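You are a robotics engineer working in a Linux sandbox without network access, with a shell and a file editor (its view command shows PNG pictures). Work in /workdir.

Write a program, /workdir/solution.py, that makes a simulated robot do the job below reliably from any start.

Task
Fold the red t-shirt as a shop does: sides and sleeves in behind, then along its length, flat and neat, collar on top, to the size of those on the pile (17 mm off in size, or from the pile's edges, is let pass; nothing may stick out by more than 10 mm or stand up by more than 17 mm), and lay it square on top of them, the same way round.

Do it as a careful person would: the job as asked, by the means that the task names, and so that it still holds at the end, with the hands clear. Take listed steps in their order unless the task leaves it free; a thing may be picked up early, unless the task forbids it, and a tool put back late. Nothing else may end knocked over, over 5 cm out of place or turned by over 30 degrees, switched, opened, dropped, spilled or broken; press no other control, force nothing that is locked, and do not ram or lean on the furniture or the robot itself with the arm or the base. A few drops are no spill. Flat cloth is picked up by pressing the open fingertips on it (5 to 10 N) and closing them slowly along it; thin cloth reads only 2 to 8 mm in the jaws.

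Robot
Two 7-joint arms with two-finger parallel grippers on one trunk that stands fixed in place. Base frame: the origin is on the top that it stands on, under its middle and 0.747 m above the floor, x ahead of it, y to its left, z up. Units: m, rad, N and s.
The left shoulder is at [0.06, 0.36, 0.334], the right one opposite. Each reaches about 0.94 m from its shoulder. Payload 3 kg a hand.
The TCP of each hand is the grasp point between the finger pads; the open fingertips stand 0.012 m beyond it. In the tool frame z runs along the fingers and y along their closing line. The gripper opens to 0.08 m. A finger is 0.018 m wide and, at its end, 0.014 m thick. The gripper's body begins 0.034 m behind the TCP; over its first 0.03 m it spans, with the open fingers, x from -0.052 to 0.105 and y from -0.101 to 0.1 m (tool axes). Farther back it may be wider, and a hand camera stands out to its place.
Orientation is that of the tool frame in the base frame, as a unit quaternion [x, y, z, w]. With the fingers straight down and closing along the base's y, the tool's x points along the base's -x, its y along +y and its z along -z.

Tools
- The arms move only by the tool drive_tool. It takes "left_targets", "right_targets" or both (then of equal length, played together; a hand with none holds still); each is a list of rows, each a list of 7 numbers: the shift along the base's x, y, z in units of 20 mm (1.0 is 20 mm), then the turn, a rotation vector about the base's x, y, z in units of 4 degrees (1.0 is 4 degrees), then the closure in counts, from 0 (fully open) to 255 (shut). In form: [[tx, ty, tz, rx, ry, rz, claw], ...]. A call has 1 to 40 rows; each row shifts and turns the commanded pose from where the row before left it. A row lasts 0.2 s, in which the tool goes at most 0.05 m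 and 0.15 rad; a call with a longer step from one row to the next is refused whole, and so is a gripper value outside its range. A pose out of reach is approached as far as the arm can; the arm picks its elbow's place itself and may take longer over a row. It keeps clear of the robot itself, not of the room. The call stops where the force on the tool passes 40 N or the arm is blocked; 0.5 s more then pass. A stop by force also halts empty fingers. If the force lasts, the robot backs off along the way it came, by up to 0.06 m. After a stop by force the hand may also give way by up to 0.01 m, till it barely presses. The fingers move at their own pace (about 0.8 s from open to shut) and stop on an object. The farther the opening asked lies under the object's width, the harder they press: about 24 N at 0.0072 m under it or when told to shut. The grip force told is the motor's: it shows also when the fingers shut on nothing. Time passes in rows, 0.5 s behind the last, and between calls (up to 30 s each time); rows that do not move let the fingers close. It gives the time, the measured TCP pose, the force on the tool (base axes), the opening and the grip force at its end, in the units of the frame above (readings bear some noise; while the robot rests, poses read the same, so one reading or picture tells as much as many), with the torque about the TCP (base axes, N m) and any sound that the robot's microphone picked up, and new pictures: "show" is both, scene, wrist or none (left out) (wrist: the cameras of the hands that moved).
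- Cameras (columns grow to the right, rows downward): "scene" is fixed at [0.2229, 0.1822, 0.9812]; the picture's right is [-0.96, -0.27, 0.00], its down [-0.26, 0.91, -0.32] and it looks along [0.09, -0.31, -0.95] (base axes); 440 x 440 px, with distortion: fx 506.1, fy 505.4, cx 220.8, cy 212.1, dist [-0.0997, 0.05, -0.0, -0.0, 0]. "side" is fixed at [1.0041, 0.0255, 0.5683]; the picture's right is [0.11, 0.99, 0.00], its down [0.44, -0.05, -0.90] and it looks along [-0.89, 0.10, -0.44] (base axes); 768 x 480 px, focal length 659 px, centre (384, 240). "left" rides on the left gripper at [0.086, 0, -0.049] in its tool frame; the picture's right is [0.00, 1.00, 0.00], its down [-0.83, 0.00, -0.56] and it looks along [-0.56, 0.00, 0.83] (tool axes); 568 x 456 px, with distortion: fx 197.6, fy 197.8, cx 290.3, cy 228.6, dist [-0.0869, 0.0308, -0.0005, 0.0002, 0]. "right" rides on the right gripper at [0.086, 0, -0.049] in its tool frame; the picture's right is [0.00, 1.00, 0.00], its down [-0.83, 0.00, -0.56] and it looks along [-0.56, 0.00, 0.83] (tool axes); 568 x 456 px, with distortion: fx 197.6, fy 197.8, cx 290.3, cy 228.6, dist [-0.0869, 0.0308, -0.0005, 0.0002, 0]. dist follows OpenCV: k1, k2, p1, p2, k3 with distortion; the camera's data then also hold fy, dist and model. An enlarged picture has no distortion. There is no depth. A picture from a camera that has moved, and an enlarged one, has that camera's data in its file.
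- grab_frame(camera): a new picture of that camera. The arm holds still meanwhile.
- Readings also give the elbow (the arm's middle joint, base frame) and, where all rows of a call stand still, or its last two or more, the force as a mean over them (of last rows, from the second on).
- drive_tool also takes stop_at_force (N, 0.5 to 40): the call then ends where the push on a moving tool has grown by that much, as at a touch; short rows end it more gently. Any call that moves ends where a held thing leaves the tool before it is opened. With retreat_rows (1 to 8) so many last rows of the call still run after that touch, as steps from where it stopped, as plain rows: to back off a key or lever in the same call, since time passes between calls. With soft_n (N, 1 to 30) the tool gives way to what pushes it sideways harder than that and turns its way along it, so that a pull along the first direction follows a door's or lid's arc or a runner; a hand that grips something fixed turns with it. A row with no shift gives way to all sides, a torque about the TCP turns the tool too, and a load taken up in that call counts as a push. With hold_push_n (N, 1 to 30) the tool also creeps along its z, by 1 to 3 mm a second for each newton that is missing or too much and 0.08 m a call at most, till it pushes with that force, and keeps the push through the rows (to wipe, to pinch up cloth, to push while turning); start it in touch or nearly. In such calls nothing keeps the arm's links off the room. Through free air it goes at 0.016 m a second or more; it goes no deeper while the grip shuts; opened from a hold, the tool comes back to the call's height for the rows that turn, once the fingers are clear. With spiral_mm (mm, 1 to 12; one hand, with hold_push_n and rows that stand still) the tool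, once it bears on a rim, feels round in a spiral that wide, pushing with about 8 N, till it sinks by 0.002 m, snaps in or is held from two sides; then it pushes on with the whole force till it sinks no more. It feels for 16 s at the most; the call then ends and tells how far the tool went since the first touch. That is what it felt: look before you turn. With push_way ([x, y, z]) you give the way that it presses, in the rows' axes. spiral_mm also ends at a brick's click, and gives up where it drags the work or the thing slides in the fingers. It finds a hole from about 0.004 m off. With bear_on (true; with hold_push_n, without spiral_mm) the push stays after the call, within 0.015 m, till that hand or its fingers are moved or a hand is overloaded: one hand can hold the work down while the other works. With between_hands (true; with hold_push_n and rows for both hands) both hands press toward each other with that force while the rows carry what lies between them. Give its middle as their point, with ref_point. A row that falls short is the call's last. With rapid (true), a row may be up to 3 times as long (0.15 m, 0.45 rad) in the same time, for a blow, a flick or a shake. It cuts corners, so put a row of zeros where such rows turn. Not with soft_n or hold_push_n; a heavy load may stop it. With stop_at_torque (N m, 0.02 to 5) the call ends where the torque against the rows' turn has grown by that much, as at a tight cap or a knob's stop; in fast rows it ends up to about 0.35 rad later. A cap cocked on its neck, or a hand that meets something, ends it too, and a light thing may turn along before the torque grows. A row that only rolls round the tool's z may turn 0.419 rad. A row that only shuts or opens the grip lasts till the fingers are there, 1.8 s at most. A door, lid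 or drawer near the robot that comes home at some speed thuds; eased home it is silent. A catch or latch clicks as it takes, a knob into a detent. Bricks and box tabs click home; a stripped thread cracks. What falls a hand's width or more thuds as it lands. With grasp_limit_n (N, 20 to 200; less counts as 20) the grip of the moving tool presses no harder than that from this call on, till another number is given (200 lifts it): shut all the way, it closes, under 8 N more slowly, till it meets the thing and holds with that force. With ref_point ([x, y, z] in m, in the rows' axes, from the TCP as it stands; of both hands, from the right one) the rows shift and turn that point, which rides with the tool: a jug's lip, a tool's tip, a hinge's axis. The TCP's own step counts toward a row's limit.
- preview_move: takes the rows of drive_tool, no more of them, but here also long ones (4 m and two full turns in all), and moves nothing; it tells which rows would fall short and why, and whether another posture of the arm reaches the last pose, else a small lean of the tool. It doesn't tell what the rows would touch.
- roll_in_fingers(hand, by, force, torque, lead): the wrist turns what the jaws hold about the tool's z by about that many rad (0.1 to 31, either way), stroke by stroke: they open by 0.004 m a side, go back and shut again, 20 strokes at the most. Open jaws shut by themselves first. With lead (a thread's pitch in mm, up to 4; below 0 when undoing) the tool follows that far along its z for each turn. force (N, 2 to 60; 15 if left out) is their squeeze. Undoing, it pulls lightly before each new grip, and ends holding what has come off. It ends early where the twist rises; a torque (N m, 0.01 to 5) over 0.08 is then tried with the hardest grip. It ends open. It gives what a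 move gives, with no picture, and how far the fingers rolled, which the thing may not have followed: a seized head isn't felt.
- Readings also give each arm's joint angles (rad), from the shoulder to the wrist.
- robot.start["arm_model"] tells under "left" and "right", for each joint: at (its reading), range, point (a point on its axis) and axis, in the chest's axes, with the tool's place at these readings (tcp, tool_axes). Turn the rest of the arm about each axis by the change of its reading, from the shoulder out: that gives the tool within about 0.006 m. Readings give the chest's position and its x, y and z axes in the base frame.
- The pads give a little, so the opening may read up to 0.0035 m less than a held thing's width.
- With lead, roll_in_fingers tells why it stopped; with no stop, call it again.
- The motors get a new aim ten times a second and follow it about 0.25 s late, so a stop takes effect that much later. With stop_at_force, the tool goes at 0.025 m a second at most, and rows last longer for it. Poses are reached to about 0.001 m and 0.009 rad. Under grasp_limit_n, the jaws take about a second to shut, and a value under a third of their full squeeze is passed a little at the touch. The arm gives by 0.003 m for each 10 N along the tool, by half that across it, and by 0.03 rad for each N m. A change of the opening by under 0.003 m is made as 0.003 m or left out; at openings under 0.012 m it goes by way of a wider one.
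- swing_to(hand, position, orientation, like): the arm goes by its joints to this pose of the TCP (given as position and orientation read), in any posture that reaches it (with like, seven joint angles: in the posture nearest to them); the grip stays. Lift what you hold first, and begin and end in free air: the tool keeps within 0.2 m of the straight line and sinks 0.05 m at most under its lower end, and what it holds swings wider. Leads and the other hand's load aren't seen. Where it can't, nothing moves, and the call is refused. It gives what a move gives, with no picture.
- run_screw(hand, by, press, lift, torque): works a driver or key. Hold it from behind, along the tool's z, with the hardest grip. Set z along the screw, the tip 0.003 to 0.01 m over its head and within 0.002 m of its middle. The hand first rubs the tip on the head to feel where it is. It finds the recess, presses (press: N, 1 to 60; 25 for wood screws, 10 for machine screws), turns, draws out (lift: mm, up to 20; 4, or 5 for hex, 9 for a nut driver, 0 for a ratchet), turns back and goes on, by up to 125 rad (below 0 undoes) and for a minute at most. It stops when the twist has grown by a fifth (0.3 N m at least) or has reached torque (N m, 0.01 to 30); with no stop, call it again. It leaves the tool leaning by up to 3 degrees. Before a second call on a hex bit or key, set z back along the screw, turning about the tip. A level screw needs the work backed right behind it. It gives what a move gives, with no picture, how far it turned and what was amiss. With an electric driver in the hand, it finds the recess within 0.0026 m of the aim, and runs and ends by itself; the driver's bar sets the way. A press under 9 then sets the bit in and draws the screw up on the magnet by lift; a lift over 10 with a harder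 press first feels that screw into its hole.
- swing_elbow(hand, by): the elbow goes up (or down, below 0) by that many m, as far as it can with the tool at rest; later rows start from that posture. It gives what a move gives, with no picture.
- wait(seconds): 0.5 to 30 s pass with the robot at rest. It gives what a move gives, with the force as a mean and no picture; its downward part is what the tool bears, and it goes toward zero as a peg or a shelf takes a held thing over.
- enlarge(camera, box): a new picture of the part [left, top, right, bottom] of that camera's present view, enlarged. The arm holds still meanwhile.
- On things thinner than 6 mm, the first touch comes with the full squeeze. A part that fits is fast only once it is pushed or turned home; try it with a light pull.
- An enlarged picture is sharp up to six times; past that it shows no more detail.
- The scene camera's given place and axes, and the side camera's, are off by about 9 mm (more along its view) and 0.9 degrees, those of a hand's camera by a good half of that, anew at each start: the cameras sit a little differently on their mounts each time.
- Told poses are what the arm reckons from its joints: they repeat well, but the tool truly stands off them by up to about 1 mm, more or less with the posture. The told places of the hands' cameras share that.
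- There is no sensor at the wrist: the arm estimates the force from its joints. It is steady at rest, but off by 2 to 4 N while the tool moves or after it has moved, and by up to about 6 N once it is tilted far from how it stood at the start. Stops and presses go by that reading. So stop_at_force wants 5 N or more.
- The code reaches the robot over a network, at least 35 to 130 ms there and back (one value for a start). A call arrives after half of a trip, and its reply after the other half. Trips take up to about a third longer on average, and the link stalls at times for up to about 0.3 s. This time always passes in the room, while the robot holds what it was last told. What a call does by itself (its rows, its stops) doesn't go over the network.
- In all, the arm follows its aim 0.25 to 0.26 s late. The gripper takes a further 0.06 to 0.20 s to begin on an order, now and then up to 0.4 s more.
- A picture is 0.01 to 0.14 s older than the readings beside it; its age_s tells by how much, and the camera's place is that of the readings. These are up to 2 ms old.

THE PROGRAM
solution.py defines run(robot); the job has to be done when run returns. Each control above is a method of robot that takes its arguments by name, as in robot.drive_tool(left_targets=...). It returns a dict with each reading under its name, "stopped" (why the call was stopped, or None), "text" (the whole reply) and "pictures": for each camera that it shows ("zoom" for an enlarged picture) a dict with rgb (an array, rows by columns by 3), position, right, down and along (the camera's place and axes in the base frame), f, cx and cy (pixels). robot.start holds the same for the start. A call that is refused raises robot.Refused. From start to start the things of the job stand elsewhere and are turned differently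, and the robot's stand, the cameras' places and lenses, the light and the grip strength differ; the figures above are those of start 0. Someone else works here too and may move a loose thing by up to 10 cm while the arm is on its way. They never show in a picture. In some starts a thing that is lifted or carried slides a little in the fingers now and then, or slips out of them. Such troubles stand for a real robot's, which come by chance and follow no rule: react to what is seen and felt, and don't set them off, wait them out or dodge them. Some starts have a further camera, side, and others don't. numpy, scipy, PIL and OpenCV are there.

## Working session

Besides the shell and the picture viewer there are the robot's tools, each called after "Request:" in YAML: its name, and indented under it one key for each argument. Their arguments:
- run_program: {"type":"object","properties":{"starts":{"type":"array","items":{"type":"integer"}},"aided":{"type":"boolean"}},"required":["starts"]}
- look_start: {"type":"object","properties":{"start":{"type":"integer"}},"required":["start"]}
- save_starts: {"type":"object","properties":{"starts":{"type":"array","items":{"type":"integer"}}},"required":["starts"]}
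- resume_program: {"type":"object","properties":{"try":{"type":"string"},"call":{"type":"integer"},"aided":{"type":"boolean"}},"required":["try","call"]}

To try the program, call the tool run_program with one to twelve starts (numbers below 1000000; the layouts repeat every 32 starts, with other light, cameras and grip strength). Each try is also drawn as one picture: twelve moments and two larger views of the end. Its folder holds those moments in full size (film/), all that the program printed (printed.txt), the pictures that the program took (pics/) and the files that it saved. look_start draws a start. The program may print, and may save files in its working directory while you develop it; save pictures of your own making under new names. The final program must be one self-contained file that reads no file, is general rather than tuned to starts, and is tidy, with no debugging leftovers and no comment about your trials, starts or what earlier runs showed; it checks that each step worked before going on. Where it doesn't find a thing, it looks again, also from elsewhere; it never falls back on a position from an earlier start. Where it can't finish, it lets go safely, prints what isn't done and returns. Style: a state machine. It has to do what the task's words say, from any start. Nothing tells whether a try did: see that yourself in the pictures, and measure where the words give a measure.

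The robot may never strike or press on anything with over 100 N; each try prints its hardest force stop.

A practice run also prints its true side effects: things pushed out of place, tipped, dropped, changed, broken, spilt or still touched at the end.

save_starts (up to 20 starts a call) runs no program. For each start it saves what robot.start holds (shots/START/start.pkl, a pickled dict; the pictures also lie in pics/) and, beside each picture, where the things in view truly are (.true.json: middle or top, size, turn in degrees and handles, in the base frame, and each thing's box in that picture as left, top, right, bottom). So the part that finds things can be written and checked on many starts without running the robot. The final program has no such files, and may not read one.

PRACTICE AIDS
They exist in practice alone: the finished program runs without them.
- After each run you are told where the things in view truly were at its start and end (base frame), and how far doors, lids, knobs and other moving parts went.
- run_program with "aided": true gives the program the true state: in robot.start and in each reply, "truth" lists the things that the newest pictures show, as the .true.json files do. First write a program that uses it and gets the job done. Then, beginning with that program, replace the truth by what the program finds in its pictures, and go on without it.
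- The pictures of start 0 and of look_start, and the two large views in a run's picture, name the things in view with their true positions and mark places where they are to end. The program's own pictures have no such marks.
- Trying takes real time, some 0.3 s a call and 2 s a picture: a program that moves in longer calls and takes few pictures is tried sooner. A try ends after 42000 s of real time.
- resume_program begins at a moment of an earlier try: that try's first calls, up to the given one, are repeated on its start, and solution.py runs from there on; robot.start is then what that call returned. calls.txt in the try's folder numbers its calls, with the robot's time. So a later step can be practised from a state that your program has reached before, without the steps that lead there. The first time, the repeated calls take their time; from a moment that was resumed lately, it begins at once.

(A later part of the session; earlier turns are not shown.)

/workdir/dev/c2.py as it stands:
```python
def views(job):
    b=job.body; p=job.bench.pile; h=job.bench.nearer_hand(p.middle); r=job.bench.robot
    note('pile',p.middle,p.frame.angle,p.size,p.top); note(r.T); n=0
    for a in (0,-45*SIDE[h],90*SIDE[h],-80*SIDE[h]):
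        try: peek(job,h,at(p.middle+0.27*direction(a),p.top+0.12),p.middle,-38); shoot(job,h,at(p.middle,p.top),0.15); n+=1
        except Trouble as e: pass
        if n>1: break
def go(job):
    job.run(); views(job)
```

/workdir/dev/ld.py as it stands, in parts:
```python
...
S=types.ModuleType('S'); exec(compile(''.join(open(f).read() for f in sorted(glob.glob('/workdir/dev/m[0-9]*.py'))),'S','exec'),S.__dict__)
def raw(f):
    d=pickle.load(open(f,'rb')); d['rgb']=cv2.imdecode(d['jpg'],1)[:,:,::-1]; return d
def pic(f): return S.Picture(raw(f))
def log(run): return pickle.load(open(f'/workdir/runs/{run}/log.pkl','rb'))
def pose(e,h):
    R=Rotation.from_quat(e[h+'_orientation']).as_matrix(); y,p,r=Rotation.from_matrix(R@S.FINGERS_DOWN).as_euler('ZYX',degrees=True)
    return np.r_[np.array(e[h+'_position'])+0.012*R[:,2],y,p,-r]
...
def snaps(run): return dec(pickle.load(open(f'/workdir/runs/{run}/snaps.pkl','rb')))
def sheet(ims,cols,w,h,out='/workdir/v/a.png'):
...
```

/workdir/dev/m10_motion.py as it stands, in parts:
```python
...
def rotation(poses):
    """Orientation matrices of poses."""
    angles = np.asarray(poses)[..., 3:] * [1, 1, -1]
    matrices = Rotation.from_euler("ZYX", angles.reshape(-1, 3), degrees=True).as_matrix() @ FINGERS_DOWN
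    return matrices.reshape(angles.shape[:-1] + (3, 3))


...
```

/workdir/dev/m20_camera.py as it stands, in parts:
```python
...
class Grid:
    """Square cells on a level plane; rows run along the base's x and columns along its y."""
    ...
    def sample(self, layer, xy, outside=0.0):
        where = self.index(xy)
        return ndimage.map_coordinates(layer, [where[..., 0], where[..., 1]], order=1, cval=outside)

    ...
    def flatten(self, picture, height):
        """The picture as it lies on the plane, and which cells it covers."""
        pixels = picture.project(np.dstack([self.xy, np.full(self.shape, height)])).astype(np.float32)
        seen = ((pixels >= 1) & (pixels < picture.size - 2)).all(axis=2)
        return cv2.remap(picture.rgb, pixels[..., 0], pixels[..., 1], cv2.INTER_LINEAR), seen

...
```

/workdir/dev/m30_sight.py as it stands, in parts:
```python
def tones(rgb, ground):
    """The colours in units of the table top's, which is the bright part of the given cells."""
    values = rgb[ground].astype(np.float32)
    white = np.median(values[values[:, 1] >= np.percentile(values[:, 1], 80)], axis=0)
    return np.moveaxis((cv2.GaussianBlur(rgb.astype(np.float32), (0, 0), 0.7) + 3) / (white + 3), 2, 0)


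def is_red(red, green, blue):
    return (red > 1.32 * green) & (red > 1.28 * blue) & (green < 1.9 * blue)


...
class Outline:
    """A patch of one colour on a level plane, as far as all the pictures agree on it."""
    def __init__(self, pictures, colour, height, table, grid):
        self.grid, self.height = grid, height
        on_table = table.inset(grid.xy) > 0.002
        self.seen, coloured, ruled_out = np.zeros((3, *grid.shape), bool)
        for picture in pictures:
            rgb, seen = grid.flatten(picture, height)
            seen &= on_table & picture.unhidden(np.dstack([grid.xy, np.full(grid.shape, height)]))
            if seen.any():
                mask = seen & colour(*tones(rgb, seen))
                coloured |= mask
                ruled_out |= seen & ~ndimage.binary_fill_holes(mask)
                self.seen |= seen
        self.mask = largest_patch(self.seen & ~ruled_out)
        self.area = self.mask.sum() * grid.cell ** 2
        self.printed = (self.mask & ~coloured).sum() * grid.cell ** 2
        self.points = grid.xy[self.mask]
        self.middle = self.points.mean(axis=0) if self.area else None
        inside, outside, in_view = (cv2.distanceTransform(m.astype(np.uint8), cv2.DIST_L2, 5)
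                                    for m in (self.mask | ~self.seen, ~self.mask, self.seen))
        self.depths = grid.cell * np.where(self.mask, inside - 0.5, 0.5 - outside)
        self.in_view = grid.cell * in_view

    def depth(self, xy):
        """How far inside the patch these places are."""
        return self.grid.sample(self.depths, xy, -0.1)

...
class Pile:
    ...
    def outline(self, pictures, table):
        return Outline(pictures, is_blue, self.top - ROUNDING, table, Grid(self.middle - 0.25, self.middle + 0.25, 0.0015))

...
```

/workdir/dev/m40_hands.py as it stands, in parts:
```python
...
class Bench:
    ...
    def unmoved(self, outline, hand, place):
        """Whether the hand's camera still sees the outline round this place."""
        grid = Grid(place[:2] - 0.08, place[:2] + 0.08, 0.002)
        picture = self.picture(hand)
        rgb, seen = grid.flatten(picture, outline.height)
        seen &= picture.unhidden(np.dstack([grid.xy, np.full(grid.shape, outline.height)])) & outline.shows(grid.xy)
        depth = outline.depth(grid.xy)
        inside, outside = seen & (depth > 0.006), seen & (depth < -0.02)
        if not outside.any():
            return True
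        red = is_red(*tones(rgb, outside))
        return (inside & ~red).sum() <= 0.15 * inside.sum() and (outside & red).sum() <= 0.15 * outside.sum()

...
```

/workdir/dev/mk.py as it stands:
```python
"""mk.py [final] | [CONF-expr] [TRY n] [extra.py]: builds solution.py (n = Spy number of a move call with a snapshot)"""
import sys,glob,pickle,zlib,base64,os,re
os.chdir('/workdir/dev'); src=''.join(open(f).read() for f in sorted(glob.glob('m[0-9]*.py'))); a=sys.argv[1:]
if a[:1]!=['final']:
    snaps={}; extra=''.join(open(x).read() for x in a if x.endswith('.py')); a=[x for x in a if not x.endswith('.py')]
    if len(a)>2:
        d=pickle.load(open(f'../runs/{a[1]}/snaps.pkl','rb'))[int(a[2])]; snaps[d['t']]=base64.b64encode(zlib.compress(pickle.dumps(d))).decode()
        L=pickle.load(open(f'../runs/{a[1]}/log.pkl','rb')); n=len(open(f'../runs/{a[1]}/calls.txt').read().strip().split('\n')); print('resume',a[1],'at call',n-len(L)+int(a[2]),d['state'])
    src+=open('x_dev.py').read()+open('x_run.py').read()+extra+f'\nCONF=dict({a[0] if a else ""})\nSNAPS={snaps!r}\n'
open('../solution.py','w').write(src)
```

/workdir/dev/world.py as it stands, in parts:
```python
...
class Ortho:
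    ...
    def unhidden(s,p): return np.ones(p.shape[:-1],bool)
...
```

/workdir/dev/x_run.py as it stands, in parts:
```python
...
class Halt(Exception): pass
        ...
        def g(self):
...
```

```bash
cd /workdir/dev; cat x_dev.py x_run.py ld.py zs.py ov.py calls.py
```

```text
# ---- development helpers (not part of the final program) ----
import time, pickle
class Spy:
    """logs every call"""
    def __init__(s, robot):
        s._r=robot; s.start=robot.start; s.Refused=robot.Refused; s.n=0; s.moved=0; s.t0=time.time(); s.T=None; s.log=[]
        s._see(robot.start)
    def _see(s,r):
        for t in r.get('truth') or []:
            if t['name']=='red t-shirt': s.T=t
    def __getattr__(s,name):
        f=getattr(s._r,name)
        def g(**kw):
            r=f(**kw); s.n+=1; s._see(r)
            if name in('drive_tool','swing_to'): s.moved=s.n
            e={k:v for k,v in r.items() if k not in('pictures',)}; e['call']=name; e['n']=s.n; e['kw']=kw; e['wall']=time.time()-s.t0
            s.log.append(e); pickle.dump(s.log,open('log.pkl','wb'))
            for c,p in (r.get('pictures') or {}).items():
                d={k:v for k,v in p.items() if k!='rgb'}; d['jpg']=cv2.imencode('.jpg',p['rgb'][:,:,::-1],[cv2.IMWRITE_JPEG_QUALITY,97,cv2.IMWRITE_JPEG_SAMPLING_FACTOR,cv2.IMWRITE_JPEG_SAMPLING_FACTOR_444])[1]; d['kw']={k:v for k,v in kw.items() if 'targets' not in k}
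                pickle.dump(d,open(f'p{s.n:03d}_{c}.pkl','wb'))
            if r.get('stopped') and 'as much as was asked' not in r['stopped']: note('STOP',s.n,r['stopped'])
            for x in r['text'].split('\n'):
                if 'leant' in x or 'out of reach' in x or 'sound' in x: note('TEXT',s.n,x)
            return r
        return g
_notes=[]
def note(*a):
    _notes.append(' '.join(str(np.round(x,3).tolist()) if isinstance(x,(np.ndarray,float)) else str(x) for x in a)); open('notes.txt','w').write('\n'.join(_notes)+'\n')
def rep(b,tag):
    r=b.robot; l=b.last; T=r.T
    note(f'#{r.n}',tag,'t',l['t'],'w',round(time.time()-r.t0),*[f"| {h[0]} {np.round(l[h+'_position'],3).tolist()} F{l[h+'_ft_force']} o{l[h+'_opening']}" for h in HANDS])
    if T: note('     ',T['own_corners'],T['neck'],T['lies_open'],T['top_z'])
    return T


# ---- development harness ----
import base64, zlib, traceback
def _enc(o):
    if isinstance(o,(Table,Pile,Frame)): return ('@',type(o).__name__,_enc(o.__dict__))
    if isinstance(o,dict): return {k:_enc(v) for k,v in o.items()}
    return o
def _dec(o):
    if isinstance(o,tuple) and len(o)==3 and isinstance(o[0],str) and o[0]=='@':
        x=object.__new__(globals()[o[1]]); x.__dict__.update(_dec(o[2])); return x
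    if isinstance(o,dict): return {k:_dec(v) for k,v in o.items()}
    return o
class Halt(Exception): pass
def peek(job,h,eye,target,pitch=-35):
    job.bench.go({h:Way(np.array(eye,float),heading(np.array(target[:2])-eye[:2]),pitch,give=EXACT)})
def shoot(job,h,c,r):
    P=job.body.now[h].pose; R=rotation(P); d=dict(job.bench.robot.start['pictures'].get(h) or dict(rgb=np.zeros((456,568,3)),f=197.6,cx=290,cy=228))
    d.update(position=P[:3]+R@[0.086,0,-0.061],right=R@[0,1,0],down=R@[-.83,0,-.56],along=R@[-.56,0,.83])
    job.bench.enlarged(h,Picture(d),np.array(c)+r*np.vstack([np.eye(3),-np.eye(3)]))
def run(robot):
    r=Spy(robot); job=Job(r); b=job.body; snaps={}; counts={}; r.job=job
    for key,blob in SNAPS.items():
        if len(SNAPS)==1 or abs(key-robot.start['t'])<1e-6:
            d=_dec(pickle.loads(zlib.decompress(base64.b64decode(blob))))
            job.__dict__.update(d['job']); job.bench.__dict__.update(d['bench']); b.walls=d['walls']; b.table=job.bench.table.height; b.pile=job.bench.pile
            for h in HANDS: b.now[h].claw=d['claw'][h]
            job.resume=getattr(job,CONF.get('state') or d['state'])
    def wrapstate(name):
        f=getattr(Job,name)
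        def g(self):
            counts[name]=counts.get(name,0)+1
            if self.bench.pile is not None:
                snaps.setdefault(r.moved,_enc(dict(state=name,job={k:v for k,v in self.__dict__.items() if k not in('bench','body','outline','resume')},claw={h:b.now[h].claw for h in HANDS},
                    bench={k:v for k,v in self.bench.__dict__.items() if k not in('robot','body')},walls=b.walls,t=b.last['t'])))
                pickle.dump(snaps,open('snaps.pkl','wb'))
            T=r.T; note(f'#{r.n} (m{r.moved}) {name} t',b.last['t'],'w',round(time.time()-r.t0),*(['open',T['lies_open'],'top',T['top_z']] if T else []))
            if counts[name]>CONF.get('most',{}).get(name,999) or b.last['t']-robot.start['t']>CONF.get('seconds',1e9) and name not in CONF.get('free',()): raise Halt
            return f(self)
        g.__name__=name; setattr(Job,name,g)
    for name in STATES:
        if hasattr(Job,name): wrapstate(name)
    job.resume=getattr(job,job.resume.__name__)
    plan0=Body.plan
    def plan(self,options,*enough):
        t=time.time()
        try: P=plan0(self,options,*enough)
        except NoWay as e: note('   noplan',len(options),e); raise
        if len(next(iter(P.ways.values())))>1: note('   plan',P.index,'of',len(options),'cost',round(P.cost,1),'s',round(time.time()-t,1),*[f'{h[0]} {np.round(w[2].tip[:2],3).tolist()}{[round(a) for a in (w[2].yaw,w[2].pitch)]}->{np.round(w[-3].tip,3).tolist()}{[round(a) for a in (w[-3].yaw,w[-3].pitch,w[-3].roll)]}' for h,w in P.ways.items() if len(w)>2])
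        return P
    Body.plan=plan
    move0=Body.move
    def move(self,ways,**k):
        if any(w.claw==SHUT for v in ways.values() for w in v): note('   press',*[f"{h[0]} z{self.tip(h)[2]-self.table-tip_rise(self.now[h].pose[4]):.4f} y{job.bench.yielded(h):.4f} F{self.last[h+'_ft_force']}" for h in ways])
        n=len(next(iter(ways.values())))
        if CONF.get('watch') and getattr(job,'watching',None) and len(ways)==1 and job.watching not in ways and job.bench.holds(*ways) and all(w.give==EXACT for v in ways.values() for w in v):
            for i in range(n):
                s=move0(self,part(ways,i,i+1),**k); c=self.tip(*ways); shoot(job,job.watching,at(c,max(c[2]-0.1,0.08)),0.2)
                if s: return s
            return s
        if CONF.get('film') and n>4 and 'side' in robot.start['pictures'] and all(w.give==EXACT for v in ways.values() for w in v):
            for i in range(0,n,CONF['film']):
                s=move0(self,part(ways,i,i+CONF['film']),**k); r.grab_frame(camera='side')
                if s: return s
            return s
        s=move0(self,ways,**k)
        if any(w.claw==SHUT for v in ways.values() for w in v): note('   shut',*[self.opening(h) for h in ways])
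        if 'stop_at_force' in k: note('   touch',*[f"{h[0]} {np.round(self.tip(h),4).tolist()} F{self.last[h+'_ft_force']}" for h in ways])
        return s
    Body.move=move
    globals()['print']=lambda *a:(note('PRINT',*a),__import__('builtins').print(*a))
    try: CONF.get('go',Job.run)(job)
    except Halt: note('HALT')
    except Exception: note('CRASH',traceback.format_exc()); raise
    note('END t',b.last['t'],'w',round(time.time()-r.t0))
STATES='survey gauge measure_pile inspect gather draw_out turn_round spread lay_by_hem lay_by_shoulders fold_side check_folds slide fold_length check_packet fetch_pile return_pile carry check_pile pat relay nudge search recover give_up finish'.split()
"""loads the program's modules and saved pictures"""
import glob,types,pickle,cv2,numpy as np,sys,os
from scipy.spatial.transform import Rotation
S=types.ModuleType('S'); exec(compile(''.join(open(f).read() for f in sorted(glob.glob('/workdir/dev/m[0-9]*.py'))),'S','exec'),S.__dict__)
def raw(f):
    d=pickle.load(open(f,'rb')); d['rgb']=cv2.imdecode(d['jpg'],1)[:,:,::-1]; return d
def pic(f): return S.Picture(raw(f))
def log(run): return pickle.load(open(f'/workdir/runs/{run}/log.pkl','rb'))
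def pose(e,h):
    R=Rotation.from_quat(e[h+'_orientation']).as_matrix(); y,p,r=Rotation.from_matrix(R@S.FINGERS_DOWN).as_euler('ZYX',degrees=True)
    return np.r_[np.array(e[h+'_position'])+0.012*R[:,2],y,p,-r]
def dec(o):
    if isinstance(o,tuple) and len(o)==3 and isinstance(o[0],str) and o[0]=='@':
        x=object.__new__(getattr(S,o[1])); x.__dict__.update(dec(o[2])); return x
    if isinstance(o,dict): return {k:dec(v) for k,v in o.items()}
    return o
def snaps(run): return dec(pickle.load(open(f'/workdir/runs/{run}/snaps.pkl','rb')))
def sheet(ims,cols,w,h,out='/workdir/v/a.png'):
    rows=(len(ims)+cols-1)//cols; o=np.zeros((rows*h,cols*w,3),np.uint8)
    for i,im in enumerate(ims):
        im,txt=im if isinstance(im,tuple) else (im,'')
        s=min(w/im.shape[1],h/im.shape[0]); im=cv2.resize(np.ascontiguousarray(im),(int(im.shape[1]*s),int(im.shape[0]*s)),interpolation=cv2.INTER_AREA)
        for k,t in enumerate(txt.split('\n')): cv2.putText(im,t,(3,13+14*k),0,0.42,(0,0,0),3); cv2.putText(im,t,(3,13+14*k),0,0.42,(255,255,0),1)
        o[i//cols*h:i//cols*h+im.shape[0],i%cols*w:i%cols*w+im.shape[1]]=im
    cv2.imwrite(out,o[:,:,::-1])
"""zs.py run cols [first [last]]: zoom pictures"""
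from ld import *
run=sys.argv[1]; c=int(sys.argv[2]); lo=int(sys.argv[3]) if len(sys.argv)>3 else 0; hi=int(sys.argv[4]) if len(sys.argv)>4 else 9999
fs=[f for f in sorted(glob.glob(f'../runs/{run}/p*_zoom.pkl')+glob.glob(f'../runs/{run}/p*_side.pkl')) if lo<=int(f.split('/')[-1][1:4])<=hi]
up=lambda d:d['rgb'][::-1,::-1] if d['down'][2]>0.05 else d['rgb']
sheet([(up(raw(f)),f.split('/')[-1][1:4]) for f in fs],c,1500//c,int(1500//c*0.85))
"""ov.py run... : every look of these runs, rectified, with outline, truth and the following pinch"""
from ld import *
def looks(run):
    L=log(run); sn=snaps(run); out=[]
    for i,e in enumerate(L):
        if e['call']=='enlarge' and L[i-1]['call']=='enlarge' :
            k=max([k for k in sn if k<=e['n']],default=min(sn)); b=sn[k]['bench']; ps=[]
            for j in(i-1,i):
                h=L[j]['kw']['camera']; p=pic(f'/workdir/runs/{run}/p{j+1:03d}_zoom.pkl'); m=[x for x in L[:j] if h+'_orientation' in x]
                if m: p.position+=S.rotation(pose(m[-1],h))@b['camera_shifts'][h]
                ps.append(p)
            T=[t for x in L[:i+1] for t in x.get('truth') or [] if t['name']=='red t-shirt']
            grips=[]
            for x in L[i+1:]:
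                if x['call']=='enlarge': break
                hs=[h for h in S.HANDS if x['kw'].get(h+'_targets') and x['kw'][h+'_targets'][-1][6]==255]
                if hs: grips=[pose(x,h) for h in hs]; break
            out.append((e['n'],ps,b,T[-1] if T else None,grips))
    return out
def draw(ps,b,T,grips,half=None,fit=True):
    tb=b['table']; z=tb.height+0.005
    r=S.Outline(ps,S.is_red,z,tb,S.Grid(*S.WORK_AREA,0.005)); lo,hi=r.points.min(0),r.points.max(0); half=half or (hi-lo).max()/2+0.04; c=(lo+hi)/2
    o=S.Outline(ps,S.is_red,z,tb,S.Grid(lo-.05,hi+.05,0.0015)); g=S.Grid(c-half,c+half,half/300)
    p=min(ps,key=lambda p:S.norm(p.position[:2]-c)); im=g.flatten(p,z)[0].copy()
    px=lambda xy:np.int32(g.index(xy)[...,::-1]*8)
    for k in cv2.findContours(o.mask.astype(np.uint8),0,1)[0]: cv2.polylines(im,[px(o.grid.low+k[:,0,::-1]*o.grid.cell)],1,(0,255,0),1,cv2.LINE_AA,3)
    if T:
        for i,q in enumerate(T['own_corners']+[T['neck']]): cv2.circle(im,tuple(px(q[:2])),24,(0,0,255),-1,8,3)
    for P in grips:
        d=S.direction(P[3]+90)*0.018; cv2.line(im,tuple(px(P[:2]-d)),tuple(px(P[:2]+d)),(0,255,255),2,8,3)
    im=np.ascontiguousarray(im[::-1,::-1])
    if T:
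        for i,q in enumerate(T['own_corners']+[T['neck']]): cv2.putText(im,'0123N'[i],tuple(600-px(q[:2])//8+4),0,0.6,(0,0,255),2)
    return im,o
if __name__=='__main__':
    ims=[]
    for a in sys.argv[2:]:
        run,*sel=a.split(':'); ls=looks(run)
        for n,ps,b,T,grips in ([ls[int(i)] for i in sel[0].split(',') if -len(ls)<=int(i)<len(ls)] if sel else ls[1:]):
            im,o=draw(ps,b,T,grips); ims.append((im,f'{run} #{n} A{o.area:.3f}'+(f" open {T['lies_open']} top {T['top_z']-b['table'].height:.3f}" if T else '')))
    c=int(sys.argv[1]); w=min(600,1500//c); sheet(ims,c,w,w)
from ld import *
run=sys.argv[1]; L=log(run); tb=[v for v in snaps(run).values()][-1]['bench']['table'].height
for n in map(int,sys.argv[2:]):
    e=L[n-1]
    if e['call']!='drive_tool': print(n,e['call']); continue
    for h in S.HANDS:
        if h+'_targets' in e['kw']:
            p=pose(e,h); print(n,h[0],np.round(p[:2],3).tolist(),f'z{p[2]-tb:.4f}',np.round(p[3:],1).tolist(),'F',e[h+'_ft_force'],'T',e[h+'_ft_torque'],'o',e[h+'_opening'],'dz',[round(r[2]*20,1) for r in e['kw'][h+'_targets']][:12],e['kw'][h+'_targets'][-1][6],(e['stopped'] or '')[:20])
```

```bash
cd /workdir/dev; python3 mk.py "go=go,state='check_packet',film=True" 035_start54 47 c2.py
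```

```text
resume 035_start54 at call 154 carry
```

Request:
resume_program:
  try: "035_start54"
  call: 154
  aided: true

```text
start 54: the program ran to its end; ended at 500 s after 169 calls; force stops 0; side effects: none; picture: runs/039_start54/film.png
truly, at the start (base frame, m): red t-shirt middle [0.226, 0.037, 0.014], its own corners (two of the hem, then the upper outer ends) [[0.281, 0.049, -0.005], [0.221, 0.032, -0.006], [0.207, 0.105, -0.006], [0.245, -0.084, -0.006]], the middle of its top edge [0.174, 0.013, -0.006], 22% lying open; folded blue t-shirt middle [0.293, 0.499, 0.044], turned 67.0 degrees; folded yellow t-shirt middle [0.286, 0.506, 0.023], turned 68.0 degrees; folded green t-shirt middle [0.289, 0.497, 0.003], turned 65.0 degrees
truly, at the end (base frame, m): red t-shirt middle [0.281, 0.102, 0.005], its own corners (two of the hem, then the upper outer ends) [[0.208, 0.175, 0.002], [0.275, 0.215, 0.005], [0.264, 0.106, -0.003], [0.31, 0.119, 0.004]], the middle of its top edge [0.232, 0.202, 0.0], 29% lying open; folded blue t-shirt middle [0.293, 0.499, 0.044], turned 67.0 degrees; folded yellow t-shirt middle [0.286, 0.506, 0.023], turned 68.0 degrees; folded green t-shirt middle [0.289, 0.497, 0.003], turned 65.0 degrees
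carry: the t-shirt is no longer where it was seen
carry: the t-shirt is no longer where it was seen
carry: the t-shirt is no longer where it was seen
carry: the t-shirt is no longer where it was seen
carry: the t-shirt is no longer where it was seen
carry: the t-shirt is no longer where it was seen
carry: the t-shirt is no longer where it was seen
carry: the t-shirt is no longer where it was seen
carry: the t-shirt is no longer where it was seen
carry: the t-shirt is no longer where it was seen
carry: the t-shirt is no longer where it was seen
carry: the t-shirt is no longer where it was seen
Not done: the t-shirt is not folded.
```

```bash
cd /workdir/dev; head -30 ../runs/039_start54/notes.txt; python3 zs.py 039_start54 4 0 30
```

```text
#0 (m0) check_packet t 232.1 w 0 open 0.29 top 0.034
#0 (m0) measure_pile t 232.1 w 0 open 0.29 top 0.034
   plan 0 of 5 cost 0.0 s 0.0 l [0.344, 0.531][31, 18]->[0.37, 0.488, 0.306][31, 18, 0]
   plan 0 of 4 cost 8.9 s 0.4 l [0.414, 0.529][62, 11]->[0.414, 0.529, 0.068][19, 8, 0] r [0.353, 0.388][77, -33]->[0.353, 0.388, 0.068][86, -22, -2]
#9 (m7) check_packet t 237.1 w 7 open 0.29 top 0.034
   plan 2 of 4 cost 26.2 s 1.9 l [0.388, 0.058][-147, -16]->[0.415, 0.53, 0.068][-62, -4, 3] r [0.247, -0.01][37, -8]->[0.352, 0.386, 0.068][88, -20, 1]
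#15 (m11) carry t 243.7 w 15 open 0.29 top 0.034
   plan 2 of 4 cost 26.2 s 1.9 l [0.388, 0.058][-147, -16]->[0.415, 0.53, 0.068][-62, -4, 3] r [0.247, -0.01][37, -8]->[0.352, 0.386, 0.068][88, -20, 1]
PRINT carry: the t-shirt is no longer where it was seen
#19 (m17) recover t 255.0 w 26 open 0.29 top 0.034
#22 (m22) check_packet t 259.2 w 28 open 0.29 top 0.034
   plan 2 of 4 cost 28.9 s 1.9 l [0.388, 0.057][-148, -16]->[0.414, 0.53, 0.068][-62, -6, 3] r [0.247, -0.01][37, -8]->[0.353, 0.387, 0.068][93, -19, 0]
#28 (m24) carry t 265.3 w 36 open 0.29 top 0.034
   plan 2 of 4 cost 28.9 s 1.9 l [0.388, 0.057][-148, -16]->[0.414, 0.53, 0.068][-62, -6, 3] r [0.247, -0.01][37, -8]->[0.353, 0.387, 0.068][93, -19, 0]
PRINT carry: the t-shirt is no longer where it was seen
#32 (m30) recover t 276.6 w 46 open 0.29 top 0.034
#35 (m35) check_packet t 280.5 w 48 open 0.29 top 0.034
   plan 2 of 4 cost 27.3 s 2.0 l [0.388, 0.058][-147, -16]->[0.415, 0.53, 0.068][-62, -4, 3] r [0.247, -0.01][36, -8]->[0.353, 0.386, 0.068][89, -21, 1]
#41 (m37) carry t 286.9 w 56 open 0.29 top 0.034
   plan 2 of 4 cost 27.3 s 1.9 l [0.388, 0.058][-147, -16]->[0.415, 0.53, 0.068][-62, -4, 3] r [0.247, -0.01][36, -8]->[0.353, 0.386, 0.068][89, -21, 1]
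PRINT carry: the t-shirt is no longer where it was seen
#45 (m43) recover t 298.1 w 66 open 0.29 top 0.034
#48 (m48) check_packet t 302.0 w 68 open 0.29 top 0.034
   plan 2 of 4 cost 28.5 s 1.9 l [0.388, 0.057][-147, -17]->[0.414, 0.53, 0.068][-62, -6, 3] r [0.247, -0.01][37, -8]->[0.353, 0.387, 0.068][93, -19, 0]
#54 (m50) carry t 308.4 w 76 open 0.29 top 0.034
   plan 2 of 4 cost 28.5 s 1.9 l [0.388, 0.057][-147, -17]->[0.414, 0.53, 0.068][-62, -6, 3] r [0.247, -0.01][37, -8]->[0.353, 0.387, 0.068][93, -19, 0]
PRINT carry: the t-shirt is no longer where it was seen
#58 (m56) recover t 319.8 w 85 open 0.29 top 0.034
#61 (m61) check_packet t 323.2 w 88 open 0.29 top 0.034
   plan 2 of 4 cost 26.9 s 1.8 l [0.388, 0.058][-147, -16]->[0.415, 0.53, 0.068][-65, -5, 3] r [0.247, -0.01][37, -8]->[0.353, 0.386, 0.068][89, -20, 0]
```

View /workdir/v/a.png

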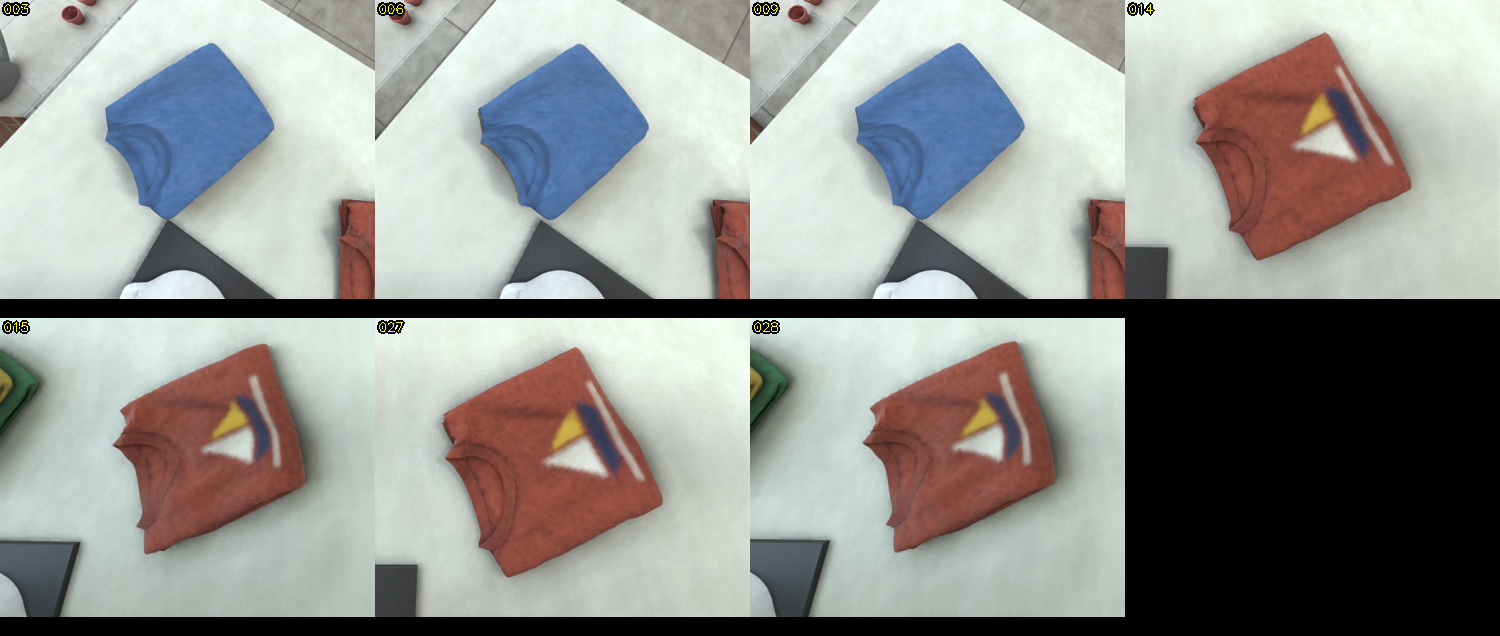

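```bash
cd /workdir/dev; ls ../runs/039_start54/p01* ; python3 -c "
from ld import *
fs=sorted(glob.glob('../runs/039_start54/p01[89]_*.pkl'))
sheet([(raw(f)['rgb'],f[-16:]) for f in fs],2,568,456,'/workdir/v/b.png')"
```

```text
../runs/039_start54/p012_left.pkl
../runs/039_start54/p013_right.pkl
../runs/039_start54/p014_zoom.pkl
../runs/039_start54/p015_zoom.pkl
../runs/039_start54/p018_left.pkl
../runs/039_start54/p019_right.pkl
```

View /workdir/v/b.png

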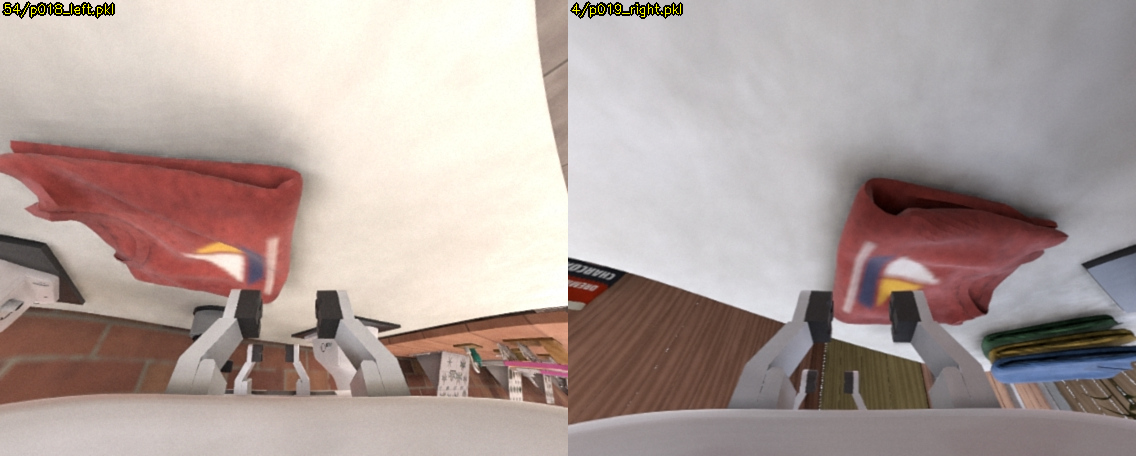

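```bash
cd /workdir/dev; python3 - <<'E'
import re
s=open('m30_sight.py').read()
s=s.replace("""        inside, outside, in_view = (cv2.distanceTransform(m.astype(np.uint8), cv2.DIST_L2, 5)
                                    for m in (self.mask | ~self.seen, ~self.mask, self.seen))
        self.depths = grid.cell * np.where(self.mask, inside - 0.5, 0.5 - outside)
        self.in_view = grid.cell * in_view
""","""        inside, outside, self.in_view, self.plain = (
            grid.cell * (cv2.distanceTransform(m.astype(np.uint8), cv2.DIST_L2, 5) - 0.5)
            for m in (self.mask | ~self.seen, ~self.mask, self.seen, self.mask & coloured))
        self.depths = np.where(self.mask, inside, -outside)
""")
open('m30_sight.py','w').write(s)
s=open('m40_hands.py').read()
s=s.replace("""        depth = outline.depth(grid.xy)
        inside, outside = seen & (depth > 0.006), seen & (depth < -0.02)
""","""        inside = seen & (outline.grid.sample(outline.plain, grid.xy) > 0.012)
        outside = seen & (outline.depth(grid.xy) < -0.02)
""")
open('m40_hands.py','w').write(s)
E
cat > t6.py <<'E'
from ld import *
run='039_start54'; L=log(run); b=snaps(run)[11]['bench']; tb=b['table']
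def P(n,c,h):
    p=pic(f'../runs/{run}/p{n:03d}_{c}.pkl'); m=[x for x in L[:n] if h+'_orientation' in x]; p.position+=S.rotation(pose(m[-1],h))@b['camera_shifts'][h]; return p
o=S.Outline([P(14,'zoom','left'),P(15,'zoom','right')],S.is_red,tb.height+0.012,tb,S.Grid((.1,-.1),(.5,.35),.0015))
for n,h,pl in((18,'left',[.388,.058]),(19,'right',[.247,-.01])):
    pl=np.array(pl); g=S.Grid(pl-.08,pl+.08,.002); p=P(n,h,h); rgb,seen=g.flatten(p,o.height); seen&=p.unhidden(np.dstack([g.xy,np.full(g.shape,o.height)]))
    i=seen&(o.grid.sample(o.plain,g.xy)>.012); u=seen&(o.depth(g.xy)<-.02); r=S.is_red(*S.tones(rgb,u)); print((i&~r).sum()/i.sum(),(u&r).sum()/u.sum())
E
python3 t6.py; python3 mk.py "go=go,state='check_packet',most=dict(recover=0)" 039_start54 7 c2.py
```

```text
0.0 0.0
0.0 0.0
resume 039_start54 at call 161 check_packet
```

Request:
resume_program:
  try: "039_start54"
  call: 161
  aided: true

```text
start 54: the program ran to its end; ended at 297 s after 27 calls; force stops 0; side effects: none; picture: runs/040_start54/film.png
truly, at the start (base frame, m): red t-shirt middle [0.226, 0.037, 0.014], its own corners (two of the hem, then the upper outer ends) [[0.281, 0.049, -0.005], [0.221, 0.032, -0.006], [0.207, 0.105, -0.006], [0.245, -0.084, -0.006]], the middle of its top edge [0.174, 0.013, -0.006], 22% lying open; folded blue t-shirt middle [0.293, 0.499, 0.044], turned 67.0 degrees; folded yellow t-shirt middle [0.286, 0.506, 0.023], turned 68.0 degrees; folded green t-shirt middle [0.289, 0.497, 0.003], turned 65.0 degrees
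truly, at the end (base frame, m): red t-shirt middle [0.3, 0.491, 0.064], its own corners (two of the hem, then the upper outer ends) [[0.177, 0.482, 0.062], [0.219, 0.595, 0.067], [0.257, 0.543, 0.06], [0.244, 0.503, 0.06]], the middle of its top edge [0.214, 0.527, 0.061], 32% lying open; folded blue t-shirt middle [0.293, 0.499, 0.044], turned 67.0 degrees; folded yellow t-shirt middle [0.286, 0.506, 0.023], turned 68.0 degrees; folded green t-shirt middle [0.289, 0.497, 0.003], turned 65.0 degrees
```

```bash
cd /workdir/dev; cat ../runs/040_start54/notes.txt; python3 zs.py 040_start54 3 8 && echo ok
```

```text
#0 (m0) check_packet t 237.1 w 0 open 0.29 top 0.034
   plan 2 of 4 cost 26.6 s 1.9 l [0.388, 0.058][-147, -16]->[0.415, 0.53, 0.068][-65, -5, 3] r [0.247, -0.01][37, -8]->[0.353, 0.386, 0.068][88, -20, 0]
#6 (m2) carry t 243.1 w 8 open 0.29 top 0.034
   plan 2 of 4 cost 26.6 s 1.9 l [0.388, 0.058][-147, -16]->[0.415, 0.53, 0.068][-65, -5, 3] r [0.247, -0.01][37, -8]->[0.353, 0.386, 0.068][88, -20, 0]
   press l z0.0141 y0.0006 F[-0.4, -0.8, 1.8] r z0.0077 y0.0017 F[-1.2, -0.7, 5.3]
   shut 0.005 0.004
#19 (m19) check_pile t 282.0 w 281 open 0.32 top 0.09
#23 (m21) return_pile t 288.9 w 287 open 0.32 top 0.09
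pile [0.29, 0.499] 156.705 [0.219, 0.177] 0.056
{'name': 'red t-shirt', 'centre': [0.3, 0.491, 0.064], 'corners': [[0.244, 0.627, 0.055], [0.166, 0.439, 0.059], [0.351, 0.366, 0.063], [0.421, 0.535, 0.066]], 'top_z': 0.09, 'own_corners': [[0.177, 0.482, 0.062], [0.219, 0.595, 0.067], [0.257, 0.543, 0.06], [0.244, 0.503, 0.06]], 'lies_open': 0.32, 'neck': [0.214, 0.527, 0.061]}
END t 297.1 w 293
ok
```

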